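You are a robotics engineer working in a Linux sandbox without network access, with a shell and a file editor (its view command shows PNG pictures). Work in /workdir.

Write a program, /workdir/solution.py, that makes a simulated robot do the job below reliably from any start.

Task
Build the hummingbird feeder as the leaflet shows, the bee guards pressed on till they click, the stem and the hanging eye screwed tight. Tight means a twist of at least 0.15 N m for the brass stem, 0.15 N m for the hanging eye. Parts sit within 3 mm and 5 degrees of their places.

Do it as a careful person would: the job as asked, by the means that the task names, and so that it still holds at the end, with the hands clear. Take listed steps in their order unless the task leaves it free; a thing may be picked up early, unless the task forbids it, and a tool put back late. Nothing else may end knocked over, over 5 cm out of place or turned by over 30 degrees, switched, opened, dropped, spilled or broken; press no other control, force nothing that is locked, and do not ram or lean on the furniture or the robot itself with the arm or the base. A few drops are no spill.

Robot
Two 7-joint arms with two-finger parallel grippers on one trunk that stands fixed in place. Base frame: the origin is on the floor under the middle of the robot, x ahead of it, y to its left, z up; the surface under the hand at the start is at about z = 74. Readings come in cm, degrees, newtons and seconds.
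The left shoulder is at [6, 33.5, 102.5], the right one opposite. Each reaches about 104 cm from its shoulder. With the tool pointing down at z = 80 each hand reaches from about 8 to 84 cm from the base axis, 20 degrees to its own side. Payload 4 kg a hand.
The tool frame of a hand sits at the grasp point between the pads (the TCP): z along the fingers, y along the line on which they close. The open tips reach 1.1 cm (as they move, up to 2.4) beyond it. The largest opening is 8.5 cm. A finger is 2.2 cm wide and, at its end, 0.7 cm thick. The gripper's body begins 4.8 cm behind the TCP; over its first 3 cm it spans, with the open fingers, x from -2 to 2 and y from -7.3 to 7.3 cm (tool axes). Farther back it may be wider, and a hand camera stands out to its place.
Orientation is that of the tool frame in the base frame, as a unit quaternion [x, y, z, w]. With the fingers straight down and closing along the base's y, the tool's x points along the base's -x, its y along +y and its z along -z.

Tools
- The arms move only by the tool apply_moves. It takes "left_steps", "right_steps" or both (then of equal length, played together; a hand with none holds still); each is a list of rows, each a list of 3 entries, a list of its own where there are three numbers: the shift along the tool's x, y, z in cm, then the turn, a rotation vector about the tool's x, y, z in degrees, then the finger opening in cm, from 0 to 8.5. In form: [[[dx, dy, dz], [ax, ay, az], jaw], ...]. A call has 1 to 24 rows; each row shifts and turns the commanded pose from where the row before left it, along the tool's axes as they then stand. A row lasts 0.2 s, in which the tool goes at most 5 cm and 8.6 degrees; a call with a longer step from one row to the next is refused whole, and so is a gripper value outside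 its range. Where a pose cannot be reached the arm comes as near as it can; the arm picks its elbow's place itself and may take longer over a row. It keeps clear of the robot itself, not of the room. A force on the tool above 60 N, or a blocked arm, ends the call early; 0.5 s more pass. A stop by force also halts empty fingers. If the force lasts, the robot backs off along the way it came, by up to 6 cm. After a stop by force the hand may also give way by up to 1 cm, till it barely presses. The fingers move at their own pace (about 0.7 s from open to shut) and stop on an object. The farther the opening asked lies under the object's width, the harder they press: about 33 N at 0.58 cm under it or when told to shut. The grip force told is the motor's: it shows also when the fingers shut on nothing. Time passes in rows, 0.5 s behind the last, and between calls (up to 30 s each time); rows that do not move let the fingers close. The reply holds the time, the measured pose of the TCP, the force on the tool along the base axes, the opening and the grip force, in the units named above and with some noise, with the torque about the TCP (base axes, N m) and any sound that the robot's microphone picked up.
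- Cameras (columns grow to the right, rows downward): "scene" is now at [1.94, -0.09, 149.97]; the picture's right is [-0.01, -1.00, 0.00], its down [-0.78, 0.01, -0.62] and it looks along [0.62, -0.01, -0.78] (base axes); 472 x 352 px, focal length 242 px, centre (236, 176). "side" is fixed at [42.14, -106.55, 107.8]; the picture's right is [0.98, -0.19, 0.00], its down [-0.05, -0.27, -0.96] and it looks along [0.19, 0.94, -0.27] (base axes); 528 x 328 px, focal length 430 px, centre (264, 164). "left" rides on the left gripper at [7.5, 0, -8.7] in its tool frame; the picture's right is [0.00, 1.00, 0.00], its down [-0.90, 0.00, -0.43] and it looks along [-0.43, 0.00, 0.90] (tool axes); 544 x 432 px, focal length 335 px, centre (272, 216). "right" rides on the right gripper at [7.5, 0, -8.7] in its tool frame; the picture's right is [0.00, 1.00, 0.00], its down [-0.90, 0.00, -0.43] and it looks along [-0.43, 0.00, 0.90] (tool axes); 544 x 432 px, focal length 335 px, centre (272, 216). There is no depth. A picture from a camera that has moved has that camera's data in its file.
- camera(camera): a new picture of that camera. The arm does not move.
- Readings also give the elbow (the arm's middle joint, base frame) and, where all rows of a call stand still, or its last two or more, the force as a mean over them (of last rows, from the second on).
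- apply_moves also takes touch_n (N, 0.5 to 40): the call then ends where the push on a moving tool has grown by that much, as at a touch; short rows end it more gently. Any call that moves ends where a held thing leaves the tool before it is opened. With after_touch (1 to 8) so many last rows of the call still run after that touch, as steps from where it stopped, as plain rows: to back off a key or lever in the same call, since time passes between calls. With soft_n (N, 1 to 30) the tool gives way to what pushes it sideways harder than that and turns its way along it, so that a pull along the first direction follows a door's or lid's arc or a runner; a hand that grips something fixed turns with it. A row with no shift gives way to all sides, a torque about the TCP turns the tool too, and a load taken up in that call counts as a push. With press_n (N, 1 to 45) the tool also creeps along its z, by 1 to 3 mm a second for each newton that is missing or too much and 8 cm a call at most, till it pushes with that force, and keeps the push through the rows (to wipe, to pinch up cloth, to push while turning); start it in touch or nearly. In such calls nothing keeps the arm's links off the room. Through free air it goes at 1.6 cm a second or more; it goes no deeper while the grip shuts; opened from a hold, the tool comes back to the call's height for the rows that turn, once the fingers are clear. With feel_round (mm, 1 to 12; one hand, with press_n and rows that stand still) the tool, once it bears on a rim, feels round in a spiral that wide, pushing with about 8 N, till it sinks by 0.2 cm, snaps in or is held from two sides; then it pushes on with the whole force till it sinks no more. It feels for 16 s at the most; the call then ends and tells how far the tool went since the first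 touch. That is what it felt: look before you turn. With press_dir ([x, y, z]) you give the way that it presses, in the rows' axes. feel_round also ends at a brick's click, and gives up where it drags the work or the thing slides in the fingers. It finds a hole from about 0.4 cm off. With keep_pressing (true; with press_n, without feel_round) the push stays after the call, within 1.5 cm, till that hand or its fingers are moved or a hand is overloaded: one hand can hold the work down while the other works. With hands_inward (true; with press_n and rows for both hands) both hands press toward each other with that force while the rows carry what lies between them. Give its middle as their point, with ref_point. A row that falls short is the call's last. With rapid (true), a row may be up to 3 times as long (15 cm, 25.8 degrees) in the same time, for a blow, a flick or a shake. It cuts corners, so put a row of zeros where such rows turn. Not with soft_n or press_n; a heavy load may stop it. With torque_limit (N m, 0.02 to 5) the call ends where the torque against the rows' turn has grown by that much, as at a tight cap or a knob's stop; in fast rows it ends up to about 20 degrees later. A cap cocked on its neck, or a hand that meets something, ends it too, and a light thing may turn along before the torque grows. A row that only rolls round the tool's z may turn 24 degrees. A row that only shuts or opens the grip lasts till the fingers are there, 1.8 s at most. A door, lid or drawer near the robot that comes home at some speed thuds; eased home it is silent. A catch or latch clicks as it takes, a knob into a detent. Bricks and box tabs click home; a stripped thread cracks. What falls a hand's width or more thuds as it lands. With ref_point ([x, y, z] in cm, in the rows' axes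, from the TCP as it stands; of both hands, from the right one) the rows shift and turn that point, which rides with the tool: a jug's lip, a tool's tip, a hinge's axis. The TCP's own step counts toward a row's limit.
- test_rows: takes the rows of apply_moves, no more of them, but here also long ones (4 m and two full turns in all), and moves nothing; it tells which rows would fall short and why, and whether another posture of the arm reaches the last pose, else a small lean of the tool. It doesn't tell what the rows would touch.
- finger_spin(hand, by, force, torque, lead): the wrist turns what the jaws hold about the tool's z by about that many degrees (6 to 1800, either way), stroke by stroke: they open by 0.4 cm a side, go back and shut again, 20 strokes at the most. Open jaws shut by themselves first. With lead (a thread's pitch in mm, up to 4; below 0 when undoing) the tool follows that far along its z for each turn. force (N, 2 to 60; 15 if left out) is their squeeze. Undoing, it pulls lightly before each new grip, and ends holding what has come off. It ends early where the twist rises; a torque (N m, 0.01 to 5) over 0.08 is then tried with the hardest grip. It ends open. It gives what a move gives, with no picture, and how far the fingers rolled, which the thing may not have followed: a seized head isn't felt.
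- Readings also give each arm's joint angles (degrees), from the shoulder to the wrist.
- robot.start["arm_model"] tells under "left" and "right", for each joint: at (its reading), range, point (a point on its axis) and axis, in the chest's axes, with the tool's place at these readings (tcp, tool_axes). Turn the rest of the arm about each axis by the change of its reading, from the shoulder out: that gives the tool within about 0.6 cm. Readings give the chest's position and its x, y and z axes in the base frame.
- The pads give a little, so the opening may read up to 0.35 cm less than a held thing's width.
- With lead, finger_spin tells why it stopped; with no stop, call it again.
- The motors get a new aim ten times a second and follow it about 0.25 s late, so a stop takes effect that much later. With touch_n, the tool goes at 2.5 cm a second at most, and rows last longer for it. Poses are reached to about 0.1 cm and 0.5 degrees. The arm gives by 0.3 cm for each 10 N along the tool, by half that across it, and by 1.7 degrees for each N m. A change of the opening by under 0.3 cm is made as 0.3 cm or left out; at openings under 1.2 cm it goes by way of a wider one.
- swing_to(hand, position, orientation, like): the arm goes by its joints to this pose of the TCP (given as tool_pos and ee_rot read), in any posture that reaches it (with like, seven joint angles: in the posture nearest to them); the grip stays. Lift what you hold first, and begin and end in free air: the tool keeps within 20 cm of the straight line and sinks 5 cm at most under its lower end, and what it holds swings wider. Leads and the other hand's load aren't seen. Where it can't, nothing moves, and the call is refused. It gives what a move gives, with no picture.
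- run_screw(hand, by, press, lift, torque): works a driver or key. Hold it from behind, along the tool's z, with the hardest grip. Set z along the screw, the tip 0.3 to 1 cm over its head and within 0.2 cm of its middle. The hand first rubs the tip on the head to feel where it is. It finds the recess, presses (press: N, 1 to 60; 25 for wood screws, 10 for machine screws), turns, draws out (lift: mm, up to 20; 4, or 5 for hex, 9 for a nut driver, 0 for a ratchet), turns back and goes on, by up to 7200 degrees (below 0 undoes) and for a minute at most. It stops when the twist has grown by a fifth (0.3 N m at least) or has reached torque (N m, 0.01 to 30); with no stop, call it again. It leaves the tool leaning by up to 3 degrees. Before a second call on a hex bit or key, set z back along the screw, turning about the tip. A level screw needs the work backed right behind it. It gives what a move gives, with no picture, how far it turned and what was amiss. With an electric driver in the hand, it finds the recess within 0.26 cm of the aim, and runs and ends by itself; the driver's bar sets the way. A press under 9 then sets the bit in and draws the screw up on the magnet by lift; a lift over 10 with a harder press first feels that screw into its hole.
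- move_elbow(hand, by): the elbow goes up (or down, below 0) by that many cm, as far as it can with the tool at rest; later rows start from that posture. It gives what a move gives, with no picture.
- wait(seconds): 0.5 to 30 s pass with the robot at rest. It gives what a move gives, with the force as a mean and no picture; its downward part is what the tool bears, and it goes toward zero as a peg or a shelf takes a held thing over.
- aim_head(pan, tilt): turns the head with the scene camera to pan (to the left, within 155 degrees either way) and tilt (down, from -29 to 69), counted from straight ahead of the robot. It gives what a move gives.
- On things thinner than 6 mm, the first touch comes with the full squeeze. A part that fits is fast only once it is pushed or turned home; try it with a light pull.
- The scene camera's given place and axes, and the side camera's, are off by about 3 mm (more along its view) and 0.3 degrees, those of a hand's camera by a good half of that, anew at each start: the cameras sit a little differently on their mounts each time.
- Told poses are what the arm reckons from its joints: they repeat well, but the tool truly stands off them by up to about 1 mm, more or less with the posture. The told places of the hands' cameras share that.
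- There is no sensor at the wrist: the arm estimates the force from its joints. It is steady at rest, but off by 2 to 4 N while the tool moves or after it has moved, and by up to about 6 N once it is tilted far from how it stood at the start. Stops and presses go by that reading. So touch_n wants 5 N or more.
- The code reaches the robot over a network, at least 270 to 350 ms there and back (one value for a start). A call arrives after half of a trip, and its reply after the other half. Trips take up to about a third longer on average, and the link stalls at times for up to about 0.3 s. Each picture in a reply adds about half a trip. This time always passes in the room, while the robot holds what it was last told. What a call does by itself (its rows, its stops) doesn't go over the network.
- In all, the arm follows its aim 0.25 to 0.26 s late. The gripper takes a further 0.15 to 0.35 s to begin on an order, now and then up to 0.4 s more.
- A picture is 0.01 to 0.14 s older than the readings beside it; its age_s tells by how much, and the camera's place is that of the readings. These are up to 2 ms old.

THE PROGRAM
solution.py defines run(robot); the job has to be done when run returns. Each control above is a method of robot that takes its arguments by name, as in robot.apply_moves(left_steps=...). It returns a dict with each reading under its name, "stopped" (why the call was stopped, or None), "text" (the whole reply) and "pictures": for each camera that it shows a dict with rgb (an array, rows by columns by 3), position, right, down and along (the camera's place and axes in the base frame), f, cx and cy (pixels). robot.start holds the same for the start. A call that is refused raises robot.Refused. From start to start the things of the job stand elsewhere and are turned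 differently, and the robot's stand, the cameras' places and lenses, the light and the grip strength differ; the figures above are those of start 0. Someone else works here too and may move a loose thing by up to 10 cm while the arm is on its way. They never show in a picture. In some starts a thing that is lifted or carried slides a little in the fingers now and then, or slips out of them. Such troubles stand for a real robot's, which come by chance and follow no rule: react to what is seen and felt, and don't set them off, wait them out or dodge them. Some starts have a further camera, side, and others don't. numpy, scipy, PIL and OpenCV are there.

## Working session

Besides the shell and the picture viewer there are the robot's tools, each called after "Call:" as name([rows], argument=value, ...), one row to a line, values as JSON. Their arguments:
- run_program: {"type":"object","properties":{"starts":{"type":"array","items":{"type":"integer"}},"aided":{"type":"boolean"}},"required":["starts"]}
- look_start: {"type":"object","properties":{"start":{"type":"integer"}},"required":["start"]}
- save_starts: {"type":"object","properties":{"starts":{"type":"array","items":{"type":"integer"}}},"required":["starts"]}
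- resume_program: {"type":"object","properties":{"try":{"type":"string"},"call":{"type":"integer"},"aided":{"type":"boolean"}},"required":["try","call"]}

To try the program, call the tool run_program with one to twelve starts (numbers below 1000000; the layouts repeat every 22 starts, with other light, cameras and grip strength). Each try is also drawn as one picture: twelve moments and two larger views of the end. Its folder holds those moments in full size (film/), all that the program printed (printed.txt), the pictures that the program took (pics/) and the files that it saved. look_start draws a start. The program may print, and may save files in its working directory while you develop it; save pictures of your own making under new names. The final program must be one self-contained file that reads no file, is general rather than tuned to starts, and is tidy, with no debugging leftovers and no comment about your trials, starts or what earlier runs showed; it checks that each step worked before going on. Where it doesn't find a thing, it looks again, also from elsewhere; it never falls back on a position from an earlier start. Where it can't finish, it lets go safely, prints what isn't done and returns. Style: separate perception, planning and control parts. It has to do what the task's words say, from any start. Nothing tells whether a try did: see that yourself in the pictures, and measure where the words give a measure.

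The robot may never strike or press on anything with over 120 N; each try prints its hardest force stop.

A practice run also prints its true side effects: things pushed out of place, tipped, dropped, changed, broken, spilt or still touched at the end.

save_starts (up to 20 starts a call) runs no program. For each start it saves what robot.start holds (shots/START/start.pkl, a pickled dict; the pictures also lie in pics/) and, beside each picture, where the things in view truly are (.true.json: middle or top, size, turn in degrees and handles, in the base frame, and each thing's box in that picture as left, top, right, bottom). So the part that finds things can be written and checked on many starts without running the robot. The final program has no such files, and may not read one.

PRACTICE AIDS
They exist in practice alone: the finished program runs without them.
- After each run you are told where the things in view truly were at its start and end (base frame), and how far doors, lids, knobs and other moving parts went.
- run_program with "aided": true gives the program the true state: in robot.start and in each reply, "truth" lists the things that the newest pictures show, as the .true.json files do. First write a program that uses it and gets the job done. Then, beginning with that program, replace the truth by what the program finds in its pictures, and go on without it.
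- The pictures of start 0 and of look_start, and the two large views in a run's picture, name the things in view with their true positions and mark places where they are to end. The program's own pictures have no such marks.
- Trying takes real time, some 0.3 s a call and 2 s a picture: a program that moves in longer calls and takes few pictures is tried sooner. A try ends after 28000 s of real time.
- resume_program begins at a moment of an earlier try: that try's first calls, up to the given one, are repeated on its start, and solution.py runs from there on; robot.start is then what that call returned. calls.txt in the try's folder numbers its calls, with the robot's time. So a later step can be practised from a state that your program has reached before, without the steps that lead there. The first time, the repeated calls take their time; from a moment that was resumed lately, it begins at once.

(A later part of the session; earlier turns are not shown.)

```bash
cd /workdir; cat src/c_planning.py
```

```text
# ======================================================================================
# Planning
# ======================================================================================

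SIDE = {"left": 1, "right": -1}
PARK_JOINTS = np.array([-47.6, 28.1, -45.7, 91.6, 21.1, 69.3, 87.7])
JOINT_MARGIN = 12
BEST_SITE = np.array([50.0, 0.0, TABLE])


@dataclass(frozen=True)
class Handle:
    """How a part is taken: where along its axis, the opening, its width there, and how low the tips go."""
    along: float
    opening: float
    width: float
    floor: float = 0.2


STANDING_HANDLE = {
    "dish": Handle(2.4, 3.4, 1.6, 1.6), "ring": Handle(PERCH_HEIGHT, 2.0, 0.72, 0.55),
    "cover": Handle(1.7, 4.2, 2.5, 1.1), "stem": Handle(7.0, 2.6, 0.5, 6.15),
    "flower": Handle(0.7, 4.8, 3.0, 0.25), "guard": Handle(0.9, 3.2, 1.6, 0.4),
    "moat": Handle(1.8, 6.4, 4.8, 1.0), "eye": Handle(3.35, 3.0, 0.45, 1.95)}
LYING_HANDLE = {
    "stem": Handle(3.1, 2.8, 0.8), "eye": Handle(0.45, 3.7, 2.2), "guard": Handle(0.8, 3.0, 1.6, 0.15),
    "moat": Handle(1.4, 6.4, 4.8), "flower": Handle(0.6, 4.8, 3.0)}
TURNING_GRIP = {"stem": (12.8, 3.2), "eye": (18.4, 4.5)}
NUT_OPENING = 3.8


@dataclass
class Grasp:
    """A way to take a part, and what it is good for: to fit it, to tip it toward its foot, or just to move it."""
    hand: str
    pose: np.ndarray
    handle: Handle
    purpose: str
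    cost: float


def tool_pose(yaw, lean=0, roll=0):
    """Fingers down, the camera behind them as seen along yaw; a lean swings the tips that way."""
    return turn(Z, yaw) @ turn(Y, -lean) @ turn(X, roll) @ turn(Y, 180)


def split(poses):
    """Each tool pose's lean from straight down, as a rotation vector, and its yaw."""
    axis = np.cross(-Z, poses[:, :3, 2])
    size = np.linalg.norm(axis, axis=1, keepdims=True)
    lean = axis / np.maximum(size, 1e-9) * np.arctan2(size, -poses[:, 2, 2:3])
    ahead = Rotation.from_rotvec(-lean).apply(-poses[:, :3, 0])
    return lean, np.degrees(np.arctan2(ahead[:, 1], ahead[:, 0]))


def blend(starts, goals, shares, long_way=False):
    """Poses on the way from starts to goals, indexed by share and then by pair."""
    (lean0, yaw0), (lean1, yaw1) = split(starts), split(goals)
    swing = wrap(yaw1 - yaw0)
    swing = swing - np.where(long_way, np.copysign(360, swing), 0)
    shares = np.asarray(shares)[:, None, None]
    leans = Rotation.from_rotvec((lean0 + shares * (lean1 - lean0)).reshape(-1, 3))
    yaws = Rotation.from_rotvec(np.radians(yaw0[:, None] + shares * swing[:, None]).reshape(-1, 1) * Z)
    poses = np.tile(np.eye(4), (len(shares), len(starts), 1, 1))
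    poses[..., :3, :3] = ((leans * yaws).as_matrix() * [-1, 1, -1]).reshape(len(shares), -1, 3, 3)
    poses[..., :3, 3] = starts[:, :3, 3] + shares * (goals[:, :3, 3] - starts[:, :3, 3])
    return poses


def path(start, goal, stride, angle, eased=False):
    """Poses from a start (left out) to a goal, no farther apart than a stride and an angle."""
    rough = blend(start[None], goal[None], np.linspace(0, 1, 13))[:, 0]
    turned = 12 * max(np.linalg.norm(rotation_vector(inverse(a) @ b)) for a, b in zip(rough, rough[1:]))
    need = max(np.linalg.norm(place_of(goal) - place_of(start)) / stride, turned / angle)
    count = max(1, int(np.ceil(need)))
    speeds = np.r_[0.25, 0.6, np.ones(count - 1), 0.6, 0.25] if eased and need > 1 else np.ones(count)
    return blend(start[None], goal[None], np.cumsum(speeds) / speeds.sum())[:, 0]


class Chain:
    """The joints of one arm; foretells the postures that it takes as its tool is led along."""

    def __init__(self, model, chest):
        self.rest, self.limits = np.array(model["at"]), np.array(model["range"])
        self.points = carry(chest, model["point"])
        self.axes = np.array([unit(chest[:3, :3] @ axis) for axis in model["axis"]])
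        tool = shift(model["tcp"])
        tool[:3, :3] = Rotation.from_matrix(np.transpose(model["tool_axes"])).as_matrix()
        self.tool = chest @ tool
        self.shoulder = self.points[1]

    def forward(self, joints):
        """Tool poses and Jacobians (metres and radians) for a batch of postures."""
        frames = np.tile(np.eye(4), (len(joints), 1, 1))
        axes, points = [], []
        for axis, point, angles in zip(self.axes, self.points, np.radians(joints - self.rest).T):
            axes.append(frames[:, :3, :3] @ axis)
            points.append(frames[:, :3, :3] @ point + frames[:, :3, 3])
            step = np.tile(np.eye(4), (len(joints), 1, 1))
            step[:, :3, :3] = Rotation.from_rotvec(angles[:, None] * axis).as_matrix()
            step[:, :3, 3] = point - step[:, :3, :3] @ point
            frames = frames @ step
        frames = frames @ self.tool
        levers = (frames[:, :3, 3] - np.array(points)) / 100
        return frames, np.concatenate([np.cross(axes, levers), axes], axis=2).transpose(1, 2, 0)

    def room(self, joints):
        """For a batch of postures, the least angle left to the end of a joint or to a straight wrist."""
        return np.c_[joints - self.limits[:, 0], self.limits[:, 1] - joints, abs(joints[:, 5])].min(axis=1)

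    def follow(self, joints, route):
        """Leads postures along their routes; gives the last postures and the least room left to a joint's end."""
        margin, bend = np.full(len(joints), 90.0), np.sign(joints[:, 5])
        grace = np.maximum(5 - self.room(joints), 0)
        for goals in (*route, route[-1], route[-1]):
            poses, jacobians = self.forward(joints)
            twist = Rotation.from_matrix(goals[:, :3, :3] @ poses[:, :3, :3].transpose(0, 2, 1)).as_rotvec()
            error = np.c_[(goals[:, :3, 3] - poses[:, :3, 3]) / 100, twist]
            square = jacobians @ jacobians.transpose(0, 2, 1) + 1e-5 * np.eye(6)
            step = (jacobians.transpose(0, 2, 1) @ np.linalg.solve(square, error[..., None]))[..., 0]
            joints = joints + np.degrees(step).clip(-45, 45)
            margin = np.minimum.reduce([margin, self.room(joints), bend * joints[:, 5]])
        return joints, np.where(np.linalg.norm(error, axis=1) < 0.004, margin + grace, -90)

    def reach(self, joints, starts, goals, either_way=True):
        """Like follow, from starts to goals; where the last joint runs out, the tool may yaw the other way round."""
        count = len(goals)
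        joints, starts = np.broadcast_to(joints, (count, 7)), np.array(np.broadcast_to(starts, (count, 4, 4)))
        ends, margin = self.follow(joints, blend(starts, goals, np.arange(1, 13) / 12))
        again = np.flatnonzero((margin < 2) & (abs(ends[:, 6]) > 170) & either_way)
        if len(again):
            other, room = self.follow(joints[again], blend(starts[again], goals[again], np.arange(1, 21) / 20, True))
            better = room > margin[again]
            again = again[better]
            ends[again], margin[again] = other[better], room[better]
        return ends, margin


def strain(arm, *stages):
    """The cost of leading an arm through stages of poses, one pose each for every candidate.

    The first stage is reached either way round, the later ones the short way.  The cost is infinite
    where a joint would come too near its end.
    """
    joints, starts, cost = arm.joints, arm.pose, 0
    for number, goals in enumerate(map(np.array, stages)):
        ends, margin = arm.chain.reach(joints, starts, goals, number == 0)
        room = arm.chain.room(ends)
        cost = cost + np.where((margin < 3) | (room < JOINT_MARGIN), np.inf,
                               abs(ends - joints).sum(axis=1) / 100 + np.maximum(28 - room, 0) / 10)
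        joints, starts = ends, goals
    return cost


def clearance(pose, boxes, points):
    """The least distance from these boxes, given in the tool frame, to the points."""
    local = carry(inverse(pose), points[gap(points, place_of(pose)) < 32])
    boxes = np.array(boxes)
    local = local[np.all((local > boxes[..., 0].min(axis=0) - 3) & (local < boxes[..., 1].max(axis=0) + 3), axis=1)]
    outside = np.maximum(np.maximum(boxes[..., 0] - local[:, None], local[:, None] - boxes[..., 1]), 0)
    return np.sqrt((outside ** 2).sum(axis=2).min(initial=9))


def lowest(pose, boxes):
    """How high above the table the lowest corner of these boxes is."""
    return pose[2, 3] + (np.array(boxes) * pose[2, :3, None]).min(axis=2).sum(axis=1).min() - TABLE


def gripper_points(arm):
    return carry(arm.pose, cloud([box(*b) for b in gripper_boxes(arm.width)], 1.5))


def cheapest(costs, extra):
    """The index with the least sum of its cost and a costly, non-negative extra; None if all are infinite."""
    best, least = None, np.inf
    for index in np.argsort(costs):
        if costs[index] >= least:
            break
        total = costs[index] + extra(index)
        if total < least:
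            best, least = index, total
    return best, least


def crowding(distance, need=0.5):
    return np.inf if distance < need else 2 * max(0, need + 0.8 - distance)


def grip_pose(orientation, point, handle, centred=False):
    """The tool pose that has a point between the pads, with the fingertips as low as the handle allows."""
    toward_low_corner = 0 if centred else np.clip(-orientation[2, 0], -0.6, 0.6)
    pose = shift(point) @ orientation @ shift(-toward_low_corner * X)
    spare = min(lowest(pose, finger_boxes(width)[:2]) for width in (handle.width, handle.opening)) - handle.floor
    depth = max(spare / pose[2, 2], finger_end(handle.width) - 1.6)
    return pose @ shift(-depth * Z) if depth < finger_end(handle.width) - 0.15 else None


def handle_of(part):
    """How a part is taken as it lies, with the fingertips kept above what it rests on."""
    handle = (STANDING_HANDLE if part.standing else LYING_HANDLE)[part.kind]
    return replace(handle, floor=handle.floor + max(0, part.bottom - TABLE))


def raising_grip(part, yaw=None):
    """The leaning grip with which a lying part can be tipped onto its foot, or an inverted one onto its side."""
    handle = handle_of(part)
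    orientation = tool_pose(azimuth(-part.pose[:3, 2]) if yaw is None else yaw, 40 if part.kind == "stem" else 45)
    return grip_pose(orientation, carry(part.pose, handle.along * Z), handle, part.kind != "guard")


def ways_to_take(part):
    """All (pose, handle, purpose, cost) by which a part might be taken."""
    kind, handle, ways = part.kind, handle_of(part), []
    point = carry(part.pose, handle.along * Z)
    if kind == "ring":
        for angle in np.add.outer(np.arange(5) * 72, (24, 36, 48)).ravel():
            out = part.pose[:3, :3] @ ((PERCH_RADIUS + 0.05) * heading(angle))
            ways += [(grip_pose(tool_pose(azimuth(out) + side), point + out, handle), "fit", 0) for side in (90, -90)]
    elif part.standing:
        yaws = azimuth(part.pose[:3, 1]) + np.array([0, 180]) if kind == "eye" else np.arange(0, 360, 15)
        for yaw, lean in itertools.product(yaws, (0, 8, -8, 15, -15, 24, -24, 32, -32, 40, -40)):
            direct = abs(lean) <= (0 if kind in THREAD_TRAVEL else 24 if kind in BIG else 15)
            ways.append((grip_pose(tool_pose(yaw, lean), point, handle), "fit" if direct else "bring",
                         abs(lean) / 5 + 12 * (not direct)))
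    elif part.inverted:
        ways += [(raising_grip(part, yaw), "raise", 0) for yaw in range(0, 360, 15)]
        ways += [(grip_pose(tool_pose(yaw, lean), point, handle), "bring", 12 + abs(lean) / 5)
                 for yaw in range(0, 360, 15) for lean in (0, 15, -15, 30, -30)]
    else:
        foot = azimuth(-part.pose[:3, 2])
        ways.append((raising_grip(part), "raise", 0))
        for flip, skew, lean, roll in itertools.product((0, 180), (0, 15, -15, 30, -30),
                                                        (0, 15, -15, 28, -28, 40, -40), (0, 12, -12)):
            ways.append((grip_pose(tool_pose(foot + flip + skew, lean, roll), point, handle), "bring",
                         12 + abs(lean) / 10 + abs(skew) / 6 + abs(roll) / 3))
    return [(pose, handle, purpose, cost) for pose, purpose, cost in ways if pose is not None]


def ways_to_rescue(part):
    """Ways to pick a part from among others: also with the fingers less open, less deep or off its middle."""
    return [(shift(higher * Z) @ pose @ shift(aside * X), replace(handle, opening=handle.opening - narrower), "rescue",
             cost % 12 + 3 * narrower + 6 * higher + 3 * abs(aside))
            for pose, handle, purpose, cost in ways_to_take(part) if purpose != "raise"
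            for narrower, higher, aside in itertools.product((0, 0.8), (0, 0.4), (0, 0.5, -0.5))]


def lookout(part, pose):
    """Where the tool waits, turned as for the grasp, to have a last look at a part."""
    aside = (part.middle - place_of(pose)) * [0.7, 0.7, 0] * (part.kind == "ring")
    return shift(aside + (6 if part.kind in BIG else 1.5) * Z) @ pose @ shift(-6 * Z)


def centred(part, grasp, tool):
    """The pose of a part once the fingers, shutting at this tool pose, have drawn it to their middle."""
    across = tool[:3, 1]
    return shift(across * (across @ (place_of(tool) - place_of(grasp.pose))) * [1, 1, 0]) @ part.pose


def next_attitude(part, grasp):
    """How a part is to rest when it is put down from a grasp."""
    if grasp.purpose != "raise":
        return part.pose
    return turn(grasp.pose[:3, 1], 90) @ part.pose if part.inverted else np.eye(4)


def survey_poses(side, close):
    """Poses from which one camera sees all of its half of the table."""
    height, rows, columns = ((24, ((40, 0), (57, 0), (74, 18)), (54, 36, 16, -2)) if close
                             else (32, ((48, 0), (65, 14)), (48, 28, 6)))
    return [shift([x, side * y, TABLE + height]) @ turn(Y, -lean) @ tool_pose(90 * side)
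            for number, (x, lean) in enumerate(rows) for y in columns[::-1 if number % 2 else 1]]


def plan_look(arm, place, height, yaw, slant):
    """A pose from which the camera sees a place from above with about this lean, at the given yaw or an easy one."""
    poses, costs = [], []
    for angle, lean in itertools.product(range(0, 360, 30), (0, 15, -15, 30)):
        eye = np.array([*place[:2], TABLE + height + 8.7]) - np.tan(np.radians(15 + lean)) * (height + 8) * heading(angle)
        poses.append(shift(eye) @ tool_pose(angle, lean) @ shift([-7.5, 0, 8.7]))
        costs.append(abs(lean - slant) / 5 + (0 if yaw is None else abs(wrap(angle - yaw)) / 20))
    costs = costs + strain(arm, poses)
    return poses[costs.argmin()] if np.isfinite(costs.min()) else None


def plan_grasp(arms, part, scene, hemmed_in=False):
    """The best way for any of these arms to take a part; None if there is none."""
    ways = ways_to_rescue(part) if hemmed_in else ways_to_take(part)
    obstacles = scene.obstacles(but=[old for old in scene.loose if gap(old.middle, part.middle) < 1.5])
    obstacles = obstacles[obstacles[:, 2] > part.bottom + 0.1]
    options = []
    for arm in arms if ways else ():
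        across = max(0, -SIDE[arm.hand] * part.middle[1])
        costs = strain(arm, [lookout(part, way[0]) for way in ways], [way[0] for way in ways])
        costs += [way[3] + across / 5 + (np.inf if across > 25 else 0) for way in ways]

        def cramped(index):
            pose, handle = ways[index][:2]
            boxes = gripper_boxes(handle.opening)
            if lowest(pose, boxes[4:]) < 0.8 or clearance(pose, boxes[8:], part.points) < 0.4:
                return np.inf
            stops = [shift(up * Z) @ pose for up in (0, 3, 6)] + [lookout(part, pose)]
            return crowding(min(clearance(stop, boxes, obstacles) for stop in stops), 0.1 if hemmed_in else 0.35)

        index, cost = cheapest(costs, cramped)
        if index is not None:
            options.append(Grasp(arm.hand, *ways[index][:3], cost))
    return min(options, key=lambda grasp: grasp.cost, default=None)


def free_radius(scene, places):
    """How far each place is from the nearest thing on the table; the inside of the ring doesn't count as free."""
    rings = [gap(places, ring.middle) - PERCH_RADIUS for ring in scene.known("ring")]
    return np.min([cKDTree(scene.obstacles()[:, :2]).query(places[:, :2])[0], *rings], axis=0)


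def plan_site(scene, dish):
    """Where to build the feeder, and the loose parts that are in the way there."""
    near = (gap(scene.CELLS, BEST_SITE) < 10) & (scene.room > 15)
    places = np.vstack([scene.CELLS[near], at_height(dish.pose, TABLE)[None, :3, 3]])
    costs = (gap(places, BEST_SITE) / 4) ** 2 + 1.5 * (np.arange(len(places)) < len(places) - 1)
    others = [part for part in scene.loose if part is not dish]
    spare = np.array([cKDTree(part.points[:, :2]).query(places[:, :2])[0] - (8.8 if part.kind == "ring" else 12.3)
                      for part in others])
    for part, room in zip(others, spare):
        costs += np.where(room < 0, 7 if part.kind in BIG else 4, 0.3 * np.maximum(2 - room, 0))
    best = costs.argmin()
    return places[best], [part for part, room in zip(others, spare) if room[best] < 0]


def plan_push(arms, scene, part):
    """A hand, the pose in which its open fingers come up to the perch, and the push that frees a part beside it."""
    feeder, options = scene.feeder, []
    obstacles, loose = np.vstack([scene.obstacles(), part.points]), [old for old in scene.loose if old is not part]
    for yaw in azimuth(feeder.place - part.middle) + np.arange(-75, 76, 15):
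        pushes = np.arange(3, 16)[:, None] * heading(yaw)
        push = next((push for push in pushes if gap(part.points, feeder.place + push).min() > 13.5), pushes[-1])
        start = upright(feeder.place - 11.9 * heading(yaw), TABLE + 3.2) @ tool_pose(yaw)
        site = feeder.place + push
        cost = (np.linalg.norm(push) + (gap(site, BEST_SITE) / 4) ** 2
                + sum(max(0, 12.3 - gap(old.points, site).min()) * 3 for old in loose)
                + crowding(min(clearance(shift(up * Z) @ start, gripper_boxes(8.5), obstacles) for up in (0, 3, 6)), 0.3))
        options += [(cost + strain(arm, [shift(8 * Z) @ start], [start], [shift(push) @ start])[0], arm.hand, start, push)
                    for arm in arms]
    cost, *plan = min(options, key=lambda option: option[0])
    return plan if np.isfinite(cost) else None


def plan_put_down(arm, scene, keep_off, place=None):
    """The tool pose that rests the held part on the given place, or else on a free one."""
    load, attitude = arm.load, arm.load.attitude
    obstacles = scene.obstacles()
    if place is None:
        cells = scene.CELLS[::2, ::2][scene.room[::2, ::2] > RADIUS[load.kind] + 6]
        spare = np.minimum(free_radius(scene, cells), gap(cells, keep_off) - 13) - RADIUS[load.kind]
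        ranges = gap(cells, arm.chain.shoulder)
        worth = (gap(cells, place_of(arm.pose)) / 12 + gap(cells, keep_off) / 15 + np.maximum(abs(ranges - 52) - 8, 0) / 2
                 + np.maximum(7 - spare, 0) / 1.5 + np.maximum(8 - SIDE[arm.hand] * cells[:, 1], 0) / 5)
        order = [index for index in np.argsort(worth) if spare[index] > 2][:100:5]
        places = list(zip(cells[order], worth[order]))
    else:
        places = [(place, 0)]
    level = shift(-carry(attitude, HEIGHT[load.kind] / 2 * Z)) @ attitude
    level = shift((TABLE - carry(level, np.vstack(SHAPES[load.kind]))[:, 2].min()) * Z) @ level
    boxes = gripper_boxes(load.release)
    poses, next_grips, costs = [], [], []
    for (spot, worth), spin in itertools.product(places, range(0, 360, 20)):
        rest = Part(load.kind, shift(spot * [1, 1, 0]) @ turn(Z, spin) @ level)
        pose = rest.pose @ inverse(load.pose)
        too_low = max(0, 0.1 - lowest(pose, finger_boxes(arm.width)[:2]), 0.6 - lowest(pose, boxes[4:]))
        poses.append(shift(too_low * Z) @ pose)
        next_grips.append(raising_grip(rest) if 60 < tilt_of(rest.pose) < 120 else pose)
        costs.append(worth)
    if not poses:
        return None
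    costs = costs + strain(arm, [shift(7 * Z) @ pose for pose in poses], poses) + strain(arm, next_grips) / 2
    index, _ = cheapest(costs, lambda i: crowding(clearance(poses[i], boxes, obstacles), 0.8) + crowding(
        min(clearance(next_grips[i] @ shift(-back * Z), boxes, obstacles) for back in (0, 6)), 1.2))
    return None if index is None else poses[index]


def plan_seating(arm, scene):
    """The tool pose that has the held part on its seat, and the port chosen (None on the feeder's axis)."""
    load, feeder = arm.load, scene.feeder
    options = [(feeder.seat(load.kind, port) @ turn(Z, spin) @ inverse(load.pose), port)
               for port in feeder.free_ports(load.kind) for spin in range(0, 360, 8)]
    stages = [[shift(8 * Z) @ pose for pose, _ in options], [pose for pose, _ in options]]
    if load.kind in THREAD_TRAVEL:
        stages += [[turn(Z, angle, feeder.place) @ pose for pose, _ in options] for angle in (-95, -190)]
    costs = strain(arm, *stages) + [gap(place_of(pose), place_of(arm.pose)) / 6 for pose, _ in options]
    obstacles = scene.obstacles(but=["cover", "dish"] + ["stem", "moat"] * (load.kind in ("moat", "eye"))
                                + ["flower"] * (load.kind == "guard"))
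    boxes = gripper_boxes(load.release)
    index, _ = cheapest(costs, lambda i: crowding(
        min(clearance(shift(up * Z) @ options[i][0], boxes, obstacles) for up in (0, 3, 6)), 0.3))
    return None if index is None else options[index]


def plan_hover(arm, scene, seated, marks):
    """A pose near the seat from which the camera sees the marked points past the held part."""
    load = arm.load
    entry = shift((ENTRY[load.kind] - SEAT[load.kind]) * Z) @ seated
    back, aside = unit(seated[:3, 0] * [-1, -1, 0]), seated[:3, 1]
    obstacles = scene.obstacles()
    poses, costs = [], []
    for up, backward, sideways in itertools.product((1.5, 2.5, 3.5, 4.5, 6, 8, 11), (0, 1.5, 3, 5),
                                                    (0, 3, -3, 6, -6, 12, -12, 15, -15)):
        pose = shift(up * Z + backward * back + sideways * aside) @ entry
        pixels = load.view.project(carry(load.view.tool @ inverse(pose), marks))
        in_view = all(load.view.clear(pixels + side).all() for side in ((8, 8), (8, -8), (-8, 8), (-8, -8)))
        poses.append(pose)
        costs.append(up + 0.4 * backward + 0.4 * abs(sideways) + (0 if in_view else 50 - 2 * up))

    def in_the_way(index):
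        way = path(at_height(entry, poses[index][2, 3]), poses[index], 1, 10)
        return crowding(min(clearance(step, arm.boxes, obstacles) for step in way), 1)

    index, _ = cheapest(costs + strain(arm, poses) / 4, in_the_way)
    return shift(6 * Z) @ entry if index is None else poses[index]


def plan_travel(arm, goal, obstacles, need):
    """The corners of a low way to a goal that goes up, across and down with the room needed; None if there is none."""
    start, boxes = arm.pose, arm.boxes
    need = min(need, max(clearance(goal, boxes, obstacles) - 0.1, 0.7))

    def free(pose):
        return lowest(pose, boxes) > 1.2 and clearance(pose, boxes, obstacles) > need

    def clear_lifts(pose):
        least = next((up for up in range(25) if free(shift(up * Z) @ pose)), 25)
        return least + np.array([0, 3, 6, 10, 15])

    ways = np.array(list(itertools.product(clear_lifts(start), clear_lifts(goal), (0, 5, 11, 18), (0, 1))))
    firsts, seconds = (np.array([shift(up * Z) @ pose for up in ups]) for pose, ups in zip((start, goal), ways.T))
    middles = blend(firsts, seconds, [0.5], ways[:, 3] > 0)[0]
    middles[:, 2, 3] += ways[:, 2]
    corners = np.array([np.broadcast_to(start, firsts.shape), firsts, middles, seconds,
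                        np.broadcast_to(goal, firsts.shape)])
    route = [poses for here, there, count in zip(corners, corners[1:], (3, 10, 10, 3))
             for poses in blend(here, there, np.arange(1, count + 1) / count)]
    ends, margin = arm.chain.follow(np.tile(arm.joints, (len(ways), 1)), route)
    costs = ways @ [1, 0.7, 1.2, 15] + np.where(margin < 2, np.inf, np.maximum(12 - margin, 0))
    index, _ = cheapest(costs + 2 * np.maximum(15 - arm.chain.room(ends), 0), lambda i: 0 if all(
        free(pose) for leg in (1, 2) for pose in path(corners[leg, i], corners[leg + 1, i], 1.5, 8)) else np.inf)
    if index is None:
        return None
    return corners[[1, 2, 3, 4] if ways[index, 2:].any() else [1, 3, 4], index]


def plan_press(arm, scene, port):
    """The pose in which the shut fingertips rest on a guard that is home."""
    top = carry(scene.feeder.seat("guard", port), HEIGHT["guard"] * Z)
    ways = list(itertools.product(range(0, 360, 15), (0, 10, -10)))
    poses = [shift(top) @ tool_pose(yaw, lean) @ shift(-finger_end(0) * Z) for yaw, lean in ways]
    costs = strain(arm, [shift(4 * Z) @ pose for pose in poses], poses) + [abs(lean) / 2 for _, lean in ways]
    obstacles = scene.feeder.part("stem").points
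    index, _ = cheapest(costs, lambda i: crowding(
        min(clearance(shift(up * Z) @ poses[i], gripper_boxes(0), obstacles) for up in (0, 3, 6)), 0.8))
    return None if index is None else poses[index]


def plan_turning_grip(arm, feeder, kind):
    """An upright pose on the stem's collar or the eye's ring from which the hand can give half a turn."""
    yaws = azimuth(feeder.part("eye").pose[:3, 1]) + np.array([0, 180]) if kind == "eye" else range(0, 360, 15)
    poses = [upright(feeder.place, TABLE + TURNING_GRIP[kind][0]) @ tool_pose(yaw) for yaw in yaws]
    costs = strain(arm, [shift(5 * Z) @ pose for pose in poses],
                   *([turn(Z, angle, feeder.place) @ pose for pose in poses] for angle in (0, -95, -190)))
    return poses[costs.argmin()] if np.isfinite(costs.min()) else None


def plan_hold(arm, worker, scene):
    """The pose in which the shut fingertips bear on the cover, between two ports on the arm's own side."""
    feeder = scene.feeder
    obstacles = np.vstack([scene.obstacles(but=["cover", "dish"]), gripper_points(worker)])
    poses, costs = [], []
    for angle, skew, lean in itertools.product(azimuth(feeder.pose[:3, 0]) + 36 + 72 * np.arange(5),
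                                               (0, 12, -12, 24, -24, 36, -36), (35, -35, 42, -42)):
        spot = feeder.place + 5.7 * heading(angle) + (SEAT["cover"] + PLATE_TOP) * Z
        corner = np.array([1.1 * np.sign(lean), 0, finger_end(0)])
        poses.append(shift(spot) @ tool_pose(angle + skew + 180 * (lean > 0), lean) @ shift(-corner))
        costs.append(abs(wrap(angle + skew - 90 * SIDE[arm.hand])) / 10 + abs(skew) / 12 + abs(lean - 35) / 12)
    costs = costs + strain(arm, [pose @ shift(-12 * Z) for pose in poses], poses)
    index, _ = cheapest(costs, lambda i: crowding(min(
        clearance(shift(up * Z) @ poses[i], gripper_boxes(0), obstacles) for up in (0, 2.5)), 0.3))
    return None if index is None else poses[index]


def plan_nut_grip(arm, holder, scene, swing):
    """A leaning pose on the stem's nut, with the stem passing beside the palm, that can swing clockwise."""
    obstacles = np.vstack([scene.obstacles(but=["stem", "cover", "dish"]), gripper_points(holder)])
    nut = scene.feeder.place + (SEAT["stem"] + 0.85) * Z
    poses = [shift(nut) @ tool_pose(yaw, lean) @ shift([0.1 * -np.sign(lean), 0, -1.9])
             for yaw in range(0, 360, 10) for lean in (25, -25)]
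    arcs = [[turn(Z, -swing * share, nut) @ pose for pose in poses] for share in (0, 0.5, 1)]
    costs = strain(arm, [shift(12 * Z) @ pose for pose in poses], *arcs)
    boxes = gripper_boxes(NUT_OPENING)
    index, _ = cheapest(costs, lambda i: crowding(min(
        clearance(shift(up * Z) @ arc[i], boxes, obstacles) for arc in arcs for up in (0, 5, 10)), 1.0))
    return None if index is None else poses[index]
```

```bash
cd /workdir; sed -n 1,380p src/d_control.py
```

```text
# ======================================================================================
# Control
# ======================================================================================

NAME = {"dish": "nectar dish", "ring": "perch ring", "cover": "cover", "stem": "brass stem",
        "flower": "flower", "guard": "bee guard", "moat": "ant moat", "eye": "hanging eye"}
OPEN, SHUT = 8.5, 0.0
SNAP_FORCES, HOLD_FORCE, GIVE = (26, 36), 20, 0.06
TIGHT = {"stem": 0.2, "eye": 0.3}


class Trouble(Exception):
    """A step went wrong; it may be tried again."""


class Link:
    """The robot, its latest readings, and whether it has heard a click."""

    def __init__(self, robot):
        self.robot = robot
        self.readings = dict(robot.start)
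        self.clicked = False

    def call(self, name, **arguments):
        try:
            reply = getattr(self.robot, name)(**arguments)
        except self.robot.Refused as refusal:
            raise Trouble(f"the robot refused: {refusal}") from refusal
        self.readings.update(reply)
        self.clicked |= bool(re.search("heard:.*(snap|click)", reply["text"]))
        return reply


@dataclass
class Load:
    """A part in a hand: its pose in the tool frame, and how it is to rest when it is put down."""
    kind: str
    pose: np.ndarray
    attitude: np.ndarray
    width: float
    release: float
    view: View = None


class Arm:
    """One arm with its gripper and its camera."""

    def __init__(self, link, hand):
        self.link, self.hand = link, hand
        chest = shift(link.readings["chest position"])
        chest[:3, :3] = np.transpose(link.readings["chest axes"])
        self.chain = Chain(link.readings["arm_model"][hand], chest)
        self.home = shift([48, 46 * SIDE[hand], TABLE + 24]) @ tool_pose(90 * SIDE[hand])
        self.mount = inverse(self.pose) @ camera_pose(link.readings["pictures"][hand])
        self.aim, self.jaw = self.pose, OPEN
        self.load = None
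        self.table = None
        self.mount_error = np.zeros(3)

    def reading(self, name):
        return np.array(self.link.readings[f"{self.hand}_{name}"], float)

    @property
    def pose(self):
        pose = shift(self.reading("tool_pos"))
        pose[:3, :3] = Rotation.from_quat(self.reading("ee_rot")).as_matrix()
        return pose

    @property
    def joints(self):
        return self.reading("joint angles")

    @property
    def width(self):
        return float(self.reading("width"))

    @property
    def held(self):
        return Part(self.load.kind, self.pose @ self.load.pose)

    @property
    def boxes(self):
        """The room that the gripper and its load take up."""
        boxes = gripper_boxes(max(self.width, self.jaw))
        if self.load:
            points = carry(self.load.pose, CLOUD[self.load.kind])
            boxes.append(np.c_[points.min(axis=0), points.max(axis=0)])
        return boxes

    def picture(self):
        """A new picture; its camera's place also tells where the tool has come to rest."""
        picture = self.link.call("camera", camera=self.hand)["pictures"][self.hand]
        pose = camera_pose(picture) @ inverse(self.mount)
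        self.link.readings[f"{self.hand}_tool_pos"] = place_of(pose)
        self.link.readings[f"{self.hand}_ee_rot"] = Rotation.from_matrix(pose[:3, :3]).as_quat()
        return picture

    def view_of(self, picture):
        return View(picture, self.pose, self.width, self.table, self.mount_error)

    def look(self):
        return self.view_of(self.picture())

    def play(self, poses, jaws=None, **options):
        """Leads the tool through poses, one row each; gives the last reply."""
        steps = [inverse(before) @ after for before, after in zip([self.aim, *poses], poses)]
        rows = [[place_of(step).tolist(), rotation_vector(step).tolist(), jaw]
                for step, jaw in zip(steps, jaws or [self.jaw] * len(steps))]
        for first in range(0, len(rows), 24):
            reply = self.link.call("apply_moves", **{f"{self.hand}_steps": rows[first:first + 24]}, **options)
            self.aim = self.pose if reply["stopped"] else poses[min(first + 24, len(rows)) - 1]
            if self.load and self.width < 0.55 * self.load.width:
                kind, self.load = self.load.kind, None
                raise Trouble(f"the {NAME[kind]} slipped out of the fingers")
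            if reply["stopped"]:
                break
        return reply

    def move(self, *corners):
        """Goes through free air by straight legs, making up for half of the error that the arm stood at."""
        self.aim = blend(self.aim[None], self.pose[None], [0.5])[0, 0]
        legs = zip([self.aim, *corners], corners)
        reply = self.play([pose for leg in legs for pose in path(*leg, 3 if self.load else 4.5, 8, eased=True)])
        if reply["stopped"] or np.linalg.norm(place_of(self.pose) - place_of(corners[-1])) > 2.5:
            raise Trouble(f"the {self.hand} arm didn't get through: {reply['stopped']}")

    def settle(self, pose):
        """Goes to a nearby pose and takes out what is left of the error."""
        for _ in range(3):
            error = inverse(self.pose) @ pose
            if np.linalg.norm(place_of(error)) > 0.13 or np.linalg.norm(rotation_vector(error)) > 0.7:
                self.move(pose)

    def feel(self, goal, force, stride=0.25):
        """Goes toward a goal, but stops at a touch of this force."""
        length = np.linalg.norm(place_of(goal) - place_of(self.aim))
        return self.play(path(self.aim, goal, max(stride, length / 23), 4), touch_n=force)

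    def feel_round(self):
        """Slides round in a small spiral under a downward push, till the load sinks onto what it rests on."""
        self.play([self.aim] * 2, press_n=10, feel_round=4, press_dir=(-self.aim[2, :3]).tolist())
        self.aim = self.pose

    def rise(self, height):
        self.move(shift(height * Z) @ self.aim)

    def grip(self, jaw):
        self.jaw = jaw
        self.play([self.aim] * 2)

    def let_go(self):
        release, self.load = self.load.release, None
        self.grip(release)

    def twist_released(self, jaw):
        """Opens the fingers; gives the clockwise twist in N m that they bore till then."""
        self.link.call("wait", seconds=0.5)
        before = self.reading("moment")[2]
        self.grip(jaw)
        self.link.call("wait", seconds=0.5)
        return before - self.reading("moment")[2]

    def unwind(self):
        """At home, brings the joints back to their usual posture."""
        if abs(self.joints - PARK_JOINTS).max() > 25:
            self.link.call("swing_to", hand=self.hand, position=place_of(self.home).tolist(),
                           orientation=Rotation.from_matrix(self.home[:3, :3]).as_quat().tolist(),
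                           like=PARK_JOINTS.tolist())
            self.aim = self.home


class Job:
    """Carries out the leaflet's steps, checks each, and tries again where one fails."""

    def __init__(self, robot):
        self.link = Link(robot)
        self.arms = {hand: Arm(self.link, hand) for hand in SIDE}
        self.arm = self.arms["left"]
        self.scene = Scene()
        self.site = BEST_SITE
        self.unfinished = None

    @property
    def feeder(self):
        return self.scene.feeder

    def other(self, arm):
        return next(other for other in self.arms.values() if other is not arm)

    # ---- getting about

    def travel(self, arm, goal, jaw=None):
        arm.jaw = arm.jaw if jaw is None else jaw
        obstacles = np.vstack([self.scene.obstacles(), gripper_points(self.other(arm))])
        for need in (1.5, 0.8, 0.3):
            corners = plan_travel(arm, goal, obstacles, need)
            if corners is not None:
                return arm.move(*corners)
        raise Trouble(f"no free way for the {arm.hand} arm")

    def park(self, arm):
        if gap(place_of(arm.pose), place_of(arm.home)) > 3 or arm.pose[2, 3] < arm.home[2, 3] - 3:
            try:
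                self.travel(arm, arm.home)
            except Trouble:
                with suppress(Trouble):
                    arm.move(at_height(arm.pose, max(arm.pose[2, 3], arm.home[2, 3] + 4)))
        arm.unwind()

    def use(self, hand):
        """Gives the arm that is to work next, with the other one out of its way."""
        self.arm = self.arms[hand]
        self.park(self.other(self.arm))
        return self.arm

    # ---- looking

    def sweep(self, close):
        """Leads each camera over its half of the table; gives the arm at every stop that it gets to."""
        for hand, side in SIDE.items():
            arm = self.use(hand)
            self.park(arm)
            for pose in survey_poses(side, close):
                try:
                    self.travel(arm, pose, OPEN)
                except Trouble:
                    continue
                yield arm

    def first_look(self):
        """Learns the cameras' places and colours, the table top and where the parts lie."""
        shots = [(arm, arm.picture(), arm.pose, arm.width) for arm in self.sweep(close=False)]
        for arm in self.arms.values():
            own = [shot[1:] for shot in shots if shot[0] is arm]
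            arm.table = np.median([table_colour(picture) for picture, _, _ in own], axis=0)
            arm.mount_error = np.median([mount_error(View(*shot, arm.table), shot[2])[0] for shot in own], axis=0)
            for shot in own:
                view = View(*shot, arm.table, arm.mount_error)
                self.scene.note(view)
                self.scene.chart(view)
        self.scene.finish_chart()

    def look_over(self, place, height=22, yaw=None, slant=0):
        """A view of a place from above."""
        hand = self.arm.hand if SIDE[self.arm.hand] * place[1] > -12 else self.other(self.arm).hand
        arm = self.use(hand)
        pose = plan_look(arm, place, height, yaw, slant)
        if pose is None:
            raise Trouble("no way to look there")
        self.travel(arm, pose, OPEN)
        return arm.look()

    def search(self, kind):
        """Looks over the table till as many parts of a kind are known as are still needed."""
        for close in (True, False):
            stops = self.sweep(close)
            while self.scene.missing(kind) and (arm := next(stops, None)):
                self.scene.note(arm.look())

    def find_feeder(self):
        """Finds the feeder again; gives the view of it."""
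        for height, yaw in ((26, None), (32, 90), (32, -90)):
            view = self.look_over(self.feeder.place, height, yaw)
            if self.feeder.follow(view):
                self.scene.note(view)
                return view
        raise Trouble("the feeder isn't to be seen")

    def look_round(self):
        """Slanting views of the feeder from four sides, shifted so that they agree on its place."""
        views, places = [], []
        for yaw in (90, 180, -90, 0):
            views.append(self.look_over(self.feeder.place, 19, yaw, 15))
            self.feeder.follow(views[-1])
            places.append(self.feeder.place.copy())
        middle = np.median(places, axis=0)
        self.feeder.pose = shift(middle - self.feeder.place) @ self.feeder.pose
        for view, place in zip(views, places):
            view.eye += (middle - place) * (gap(middle, place) < 0.6)
        return views

    # ---- handling loose parts

    def plan_take(self, parts):
        """One of these parts and a grasp for it, if need be from the arms' home postures."""
        for _ in range(2):
            for part in sorted(parts, key=lambda part: gap(part.middle, place_of(self.arm.pose))):
                grasp = plan_grasp(self.arms.values(), part, self.scene)
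                if grasp:
                    return part, grasp
            self.park(self.arm)
        self.rescue(parts[0])
        raise Trouble(f"no way to take the {NAME[parts[0].kind]}")

    def sight(self, arm, part):
        """The part as seen from close by, in place of what was known of it."""
        if part in self.scene.loose:
            self.scene.loose.remove(part)
        for rise in (0, 7, 9):
            if rise:
                arm.jaw = OPEN
                arm.rise(rise)
            seen = [found for found in self.scene.note(arm.look())
                    if found.kind == part.kind and gap(found.middle, part.middle) < 12]
            if seen:
                return min(seen, key=lambda found: gap(found.middle, part.middle))
        raise Trouble(f"the {NAME[part.kind]} isn't where it was")

    def take(self, parts):
        """Grips one of these parts; gives the arm, and what the grasp is good for."""
        for _ in range(4):
            expected, grasp = self.plan_take(parts)
            arm = self.use(grasp.hand)
            self.travel(arm, lookout(expected, grasp.pose), grasp.handle.opening)
            parts = [self.sight(arm, expected)]
            grasp = plan_grasp([arm], parts[0], self.scene)
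            if grasp and gap(parts[0].middle, expected.middle) < 2.5:
                self.pinch(arm, parts[0], grasp)
                return arm, grasp.purpose
        raise Trouble(f"the {NAME[parts[0].kind]} can't be got at")

    def pinch(self, arm, part, grasp):
        handle = grasp.handle
        above = shift(max(2.5, part.points[:, 2].max() - TABLE - handle.floor + 1) * Z) @ grasp.pose
        self.travel(arm, above, handle.opening)
        arm.settle(above)
        if arm.feel(grasp.pose, 9, 0.5)["stopped"] and arm.pose[2, 3] > grasp.pose[2, 3] + 0.4:
            raise Trouble(f"the fingers met something over the {NAME[part.kind]}")
        arm.grip(SHUT)
        self.scene.remove(part)
        if abs(arm.width - handle.width) > (0.5 * handle.width if grasp.purpose == "rescue" else 0.2 + 0.12 * handle.width):
            arm.grip(handle.opening)
            raise Trouble(f"the fingers missed the {NAME[part.kind]}")
        pose = centred(part, grasp, arm.pose)
        view = arm.look()
        measured = measure_held(view, Part(part.kind, pose))
        release = handle.opening + 1.8 * (grasp.purpose == "raise" and part.kind == "eye")
        arm.load = Load(part.kind, inverse(arm.pose) @ (pose if measured is None else measured),
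                        next_attitude(part, grasp), arm.width, release)
        arm.load.view = view.behind(arm.held)

    def put_down(self, arm, place=None):
        """Rests the held part on the table, at the given place or a free one within easy reach."""
        pose = plan_put_down(arm, self.scene, self.site if self.feeder is None else self.feeder.place, place)
        if pose is None:
            raise Trouble(f"no place to put the {NAME[arm.load.kind]}")
        self.travel(arm, shift(1.5 * Z) @ pose)
        arm.feel(shift(-0.25 * Z) @ pose, 7, 0.15)
        part = arm.held
        self.scene.loose.append(part)
        arm.let_go()
        arm.rise(max(3, part.points[:, 2].max() - lowest(arm.pose, arm.boxes) - TABLE + 1.5))
        return part

    def rescue(self, part):
        """Brings a part that is hemmed in onto the open table, or else pushes the feeder away from it."""
        grasp = plan_grasp(self.arms.values(), part, self.scene, hemmed_in=True)
        if grasp:
            arm = self.use(grasp.hand)
            self.pinch(arm, part, grasp)
            self.put_down(arm)
        elif self.feeder and self.feeder.count("ring") and gap(part.points, self.feeder.place).min() < 13.5:
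            self.push_feeder(part)

    def push_feeder(self, part):
        plan = plan_push(self.arms.values(), self.scene, part) if part.bottom < TABLE + 1.5 else None
        if plan is None:
            raise Trouble(f"the {NAME[part.kind]} can't be got at")
        hand, start, push = plan
        arm = self.use(hand)
        self.travel(arm, shift(4 * Z) @ start, OPEN)
        if arm.feel(start, 8)["stopped"]:
            raise Trouble("the fingers met something beside the perch")
        arm.feel(shift(push + 1.3 * unit(push)) @ start, 15)
        self.feeder.pose = shift(place_of(arm.pose) - place_of(start) - 1.3 * unit(push)) @ self.feeder.pose
        self.feeder.pose = at_height(self.feeder.pose, TABLE)
        back = shift(-unit(push)) @ arm.aim
        arm.move(back, shift(6 * Z) @ back)
```

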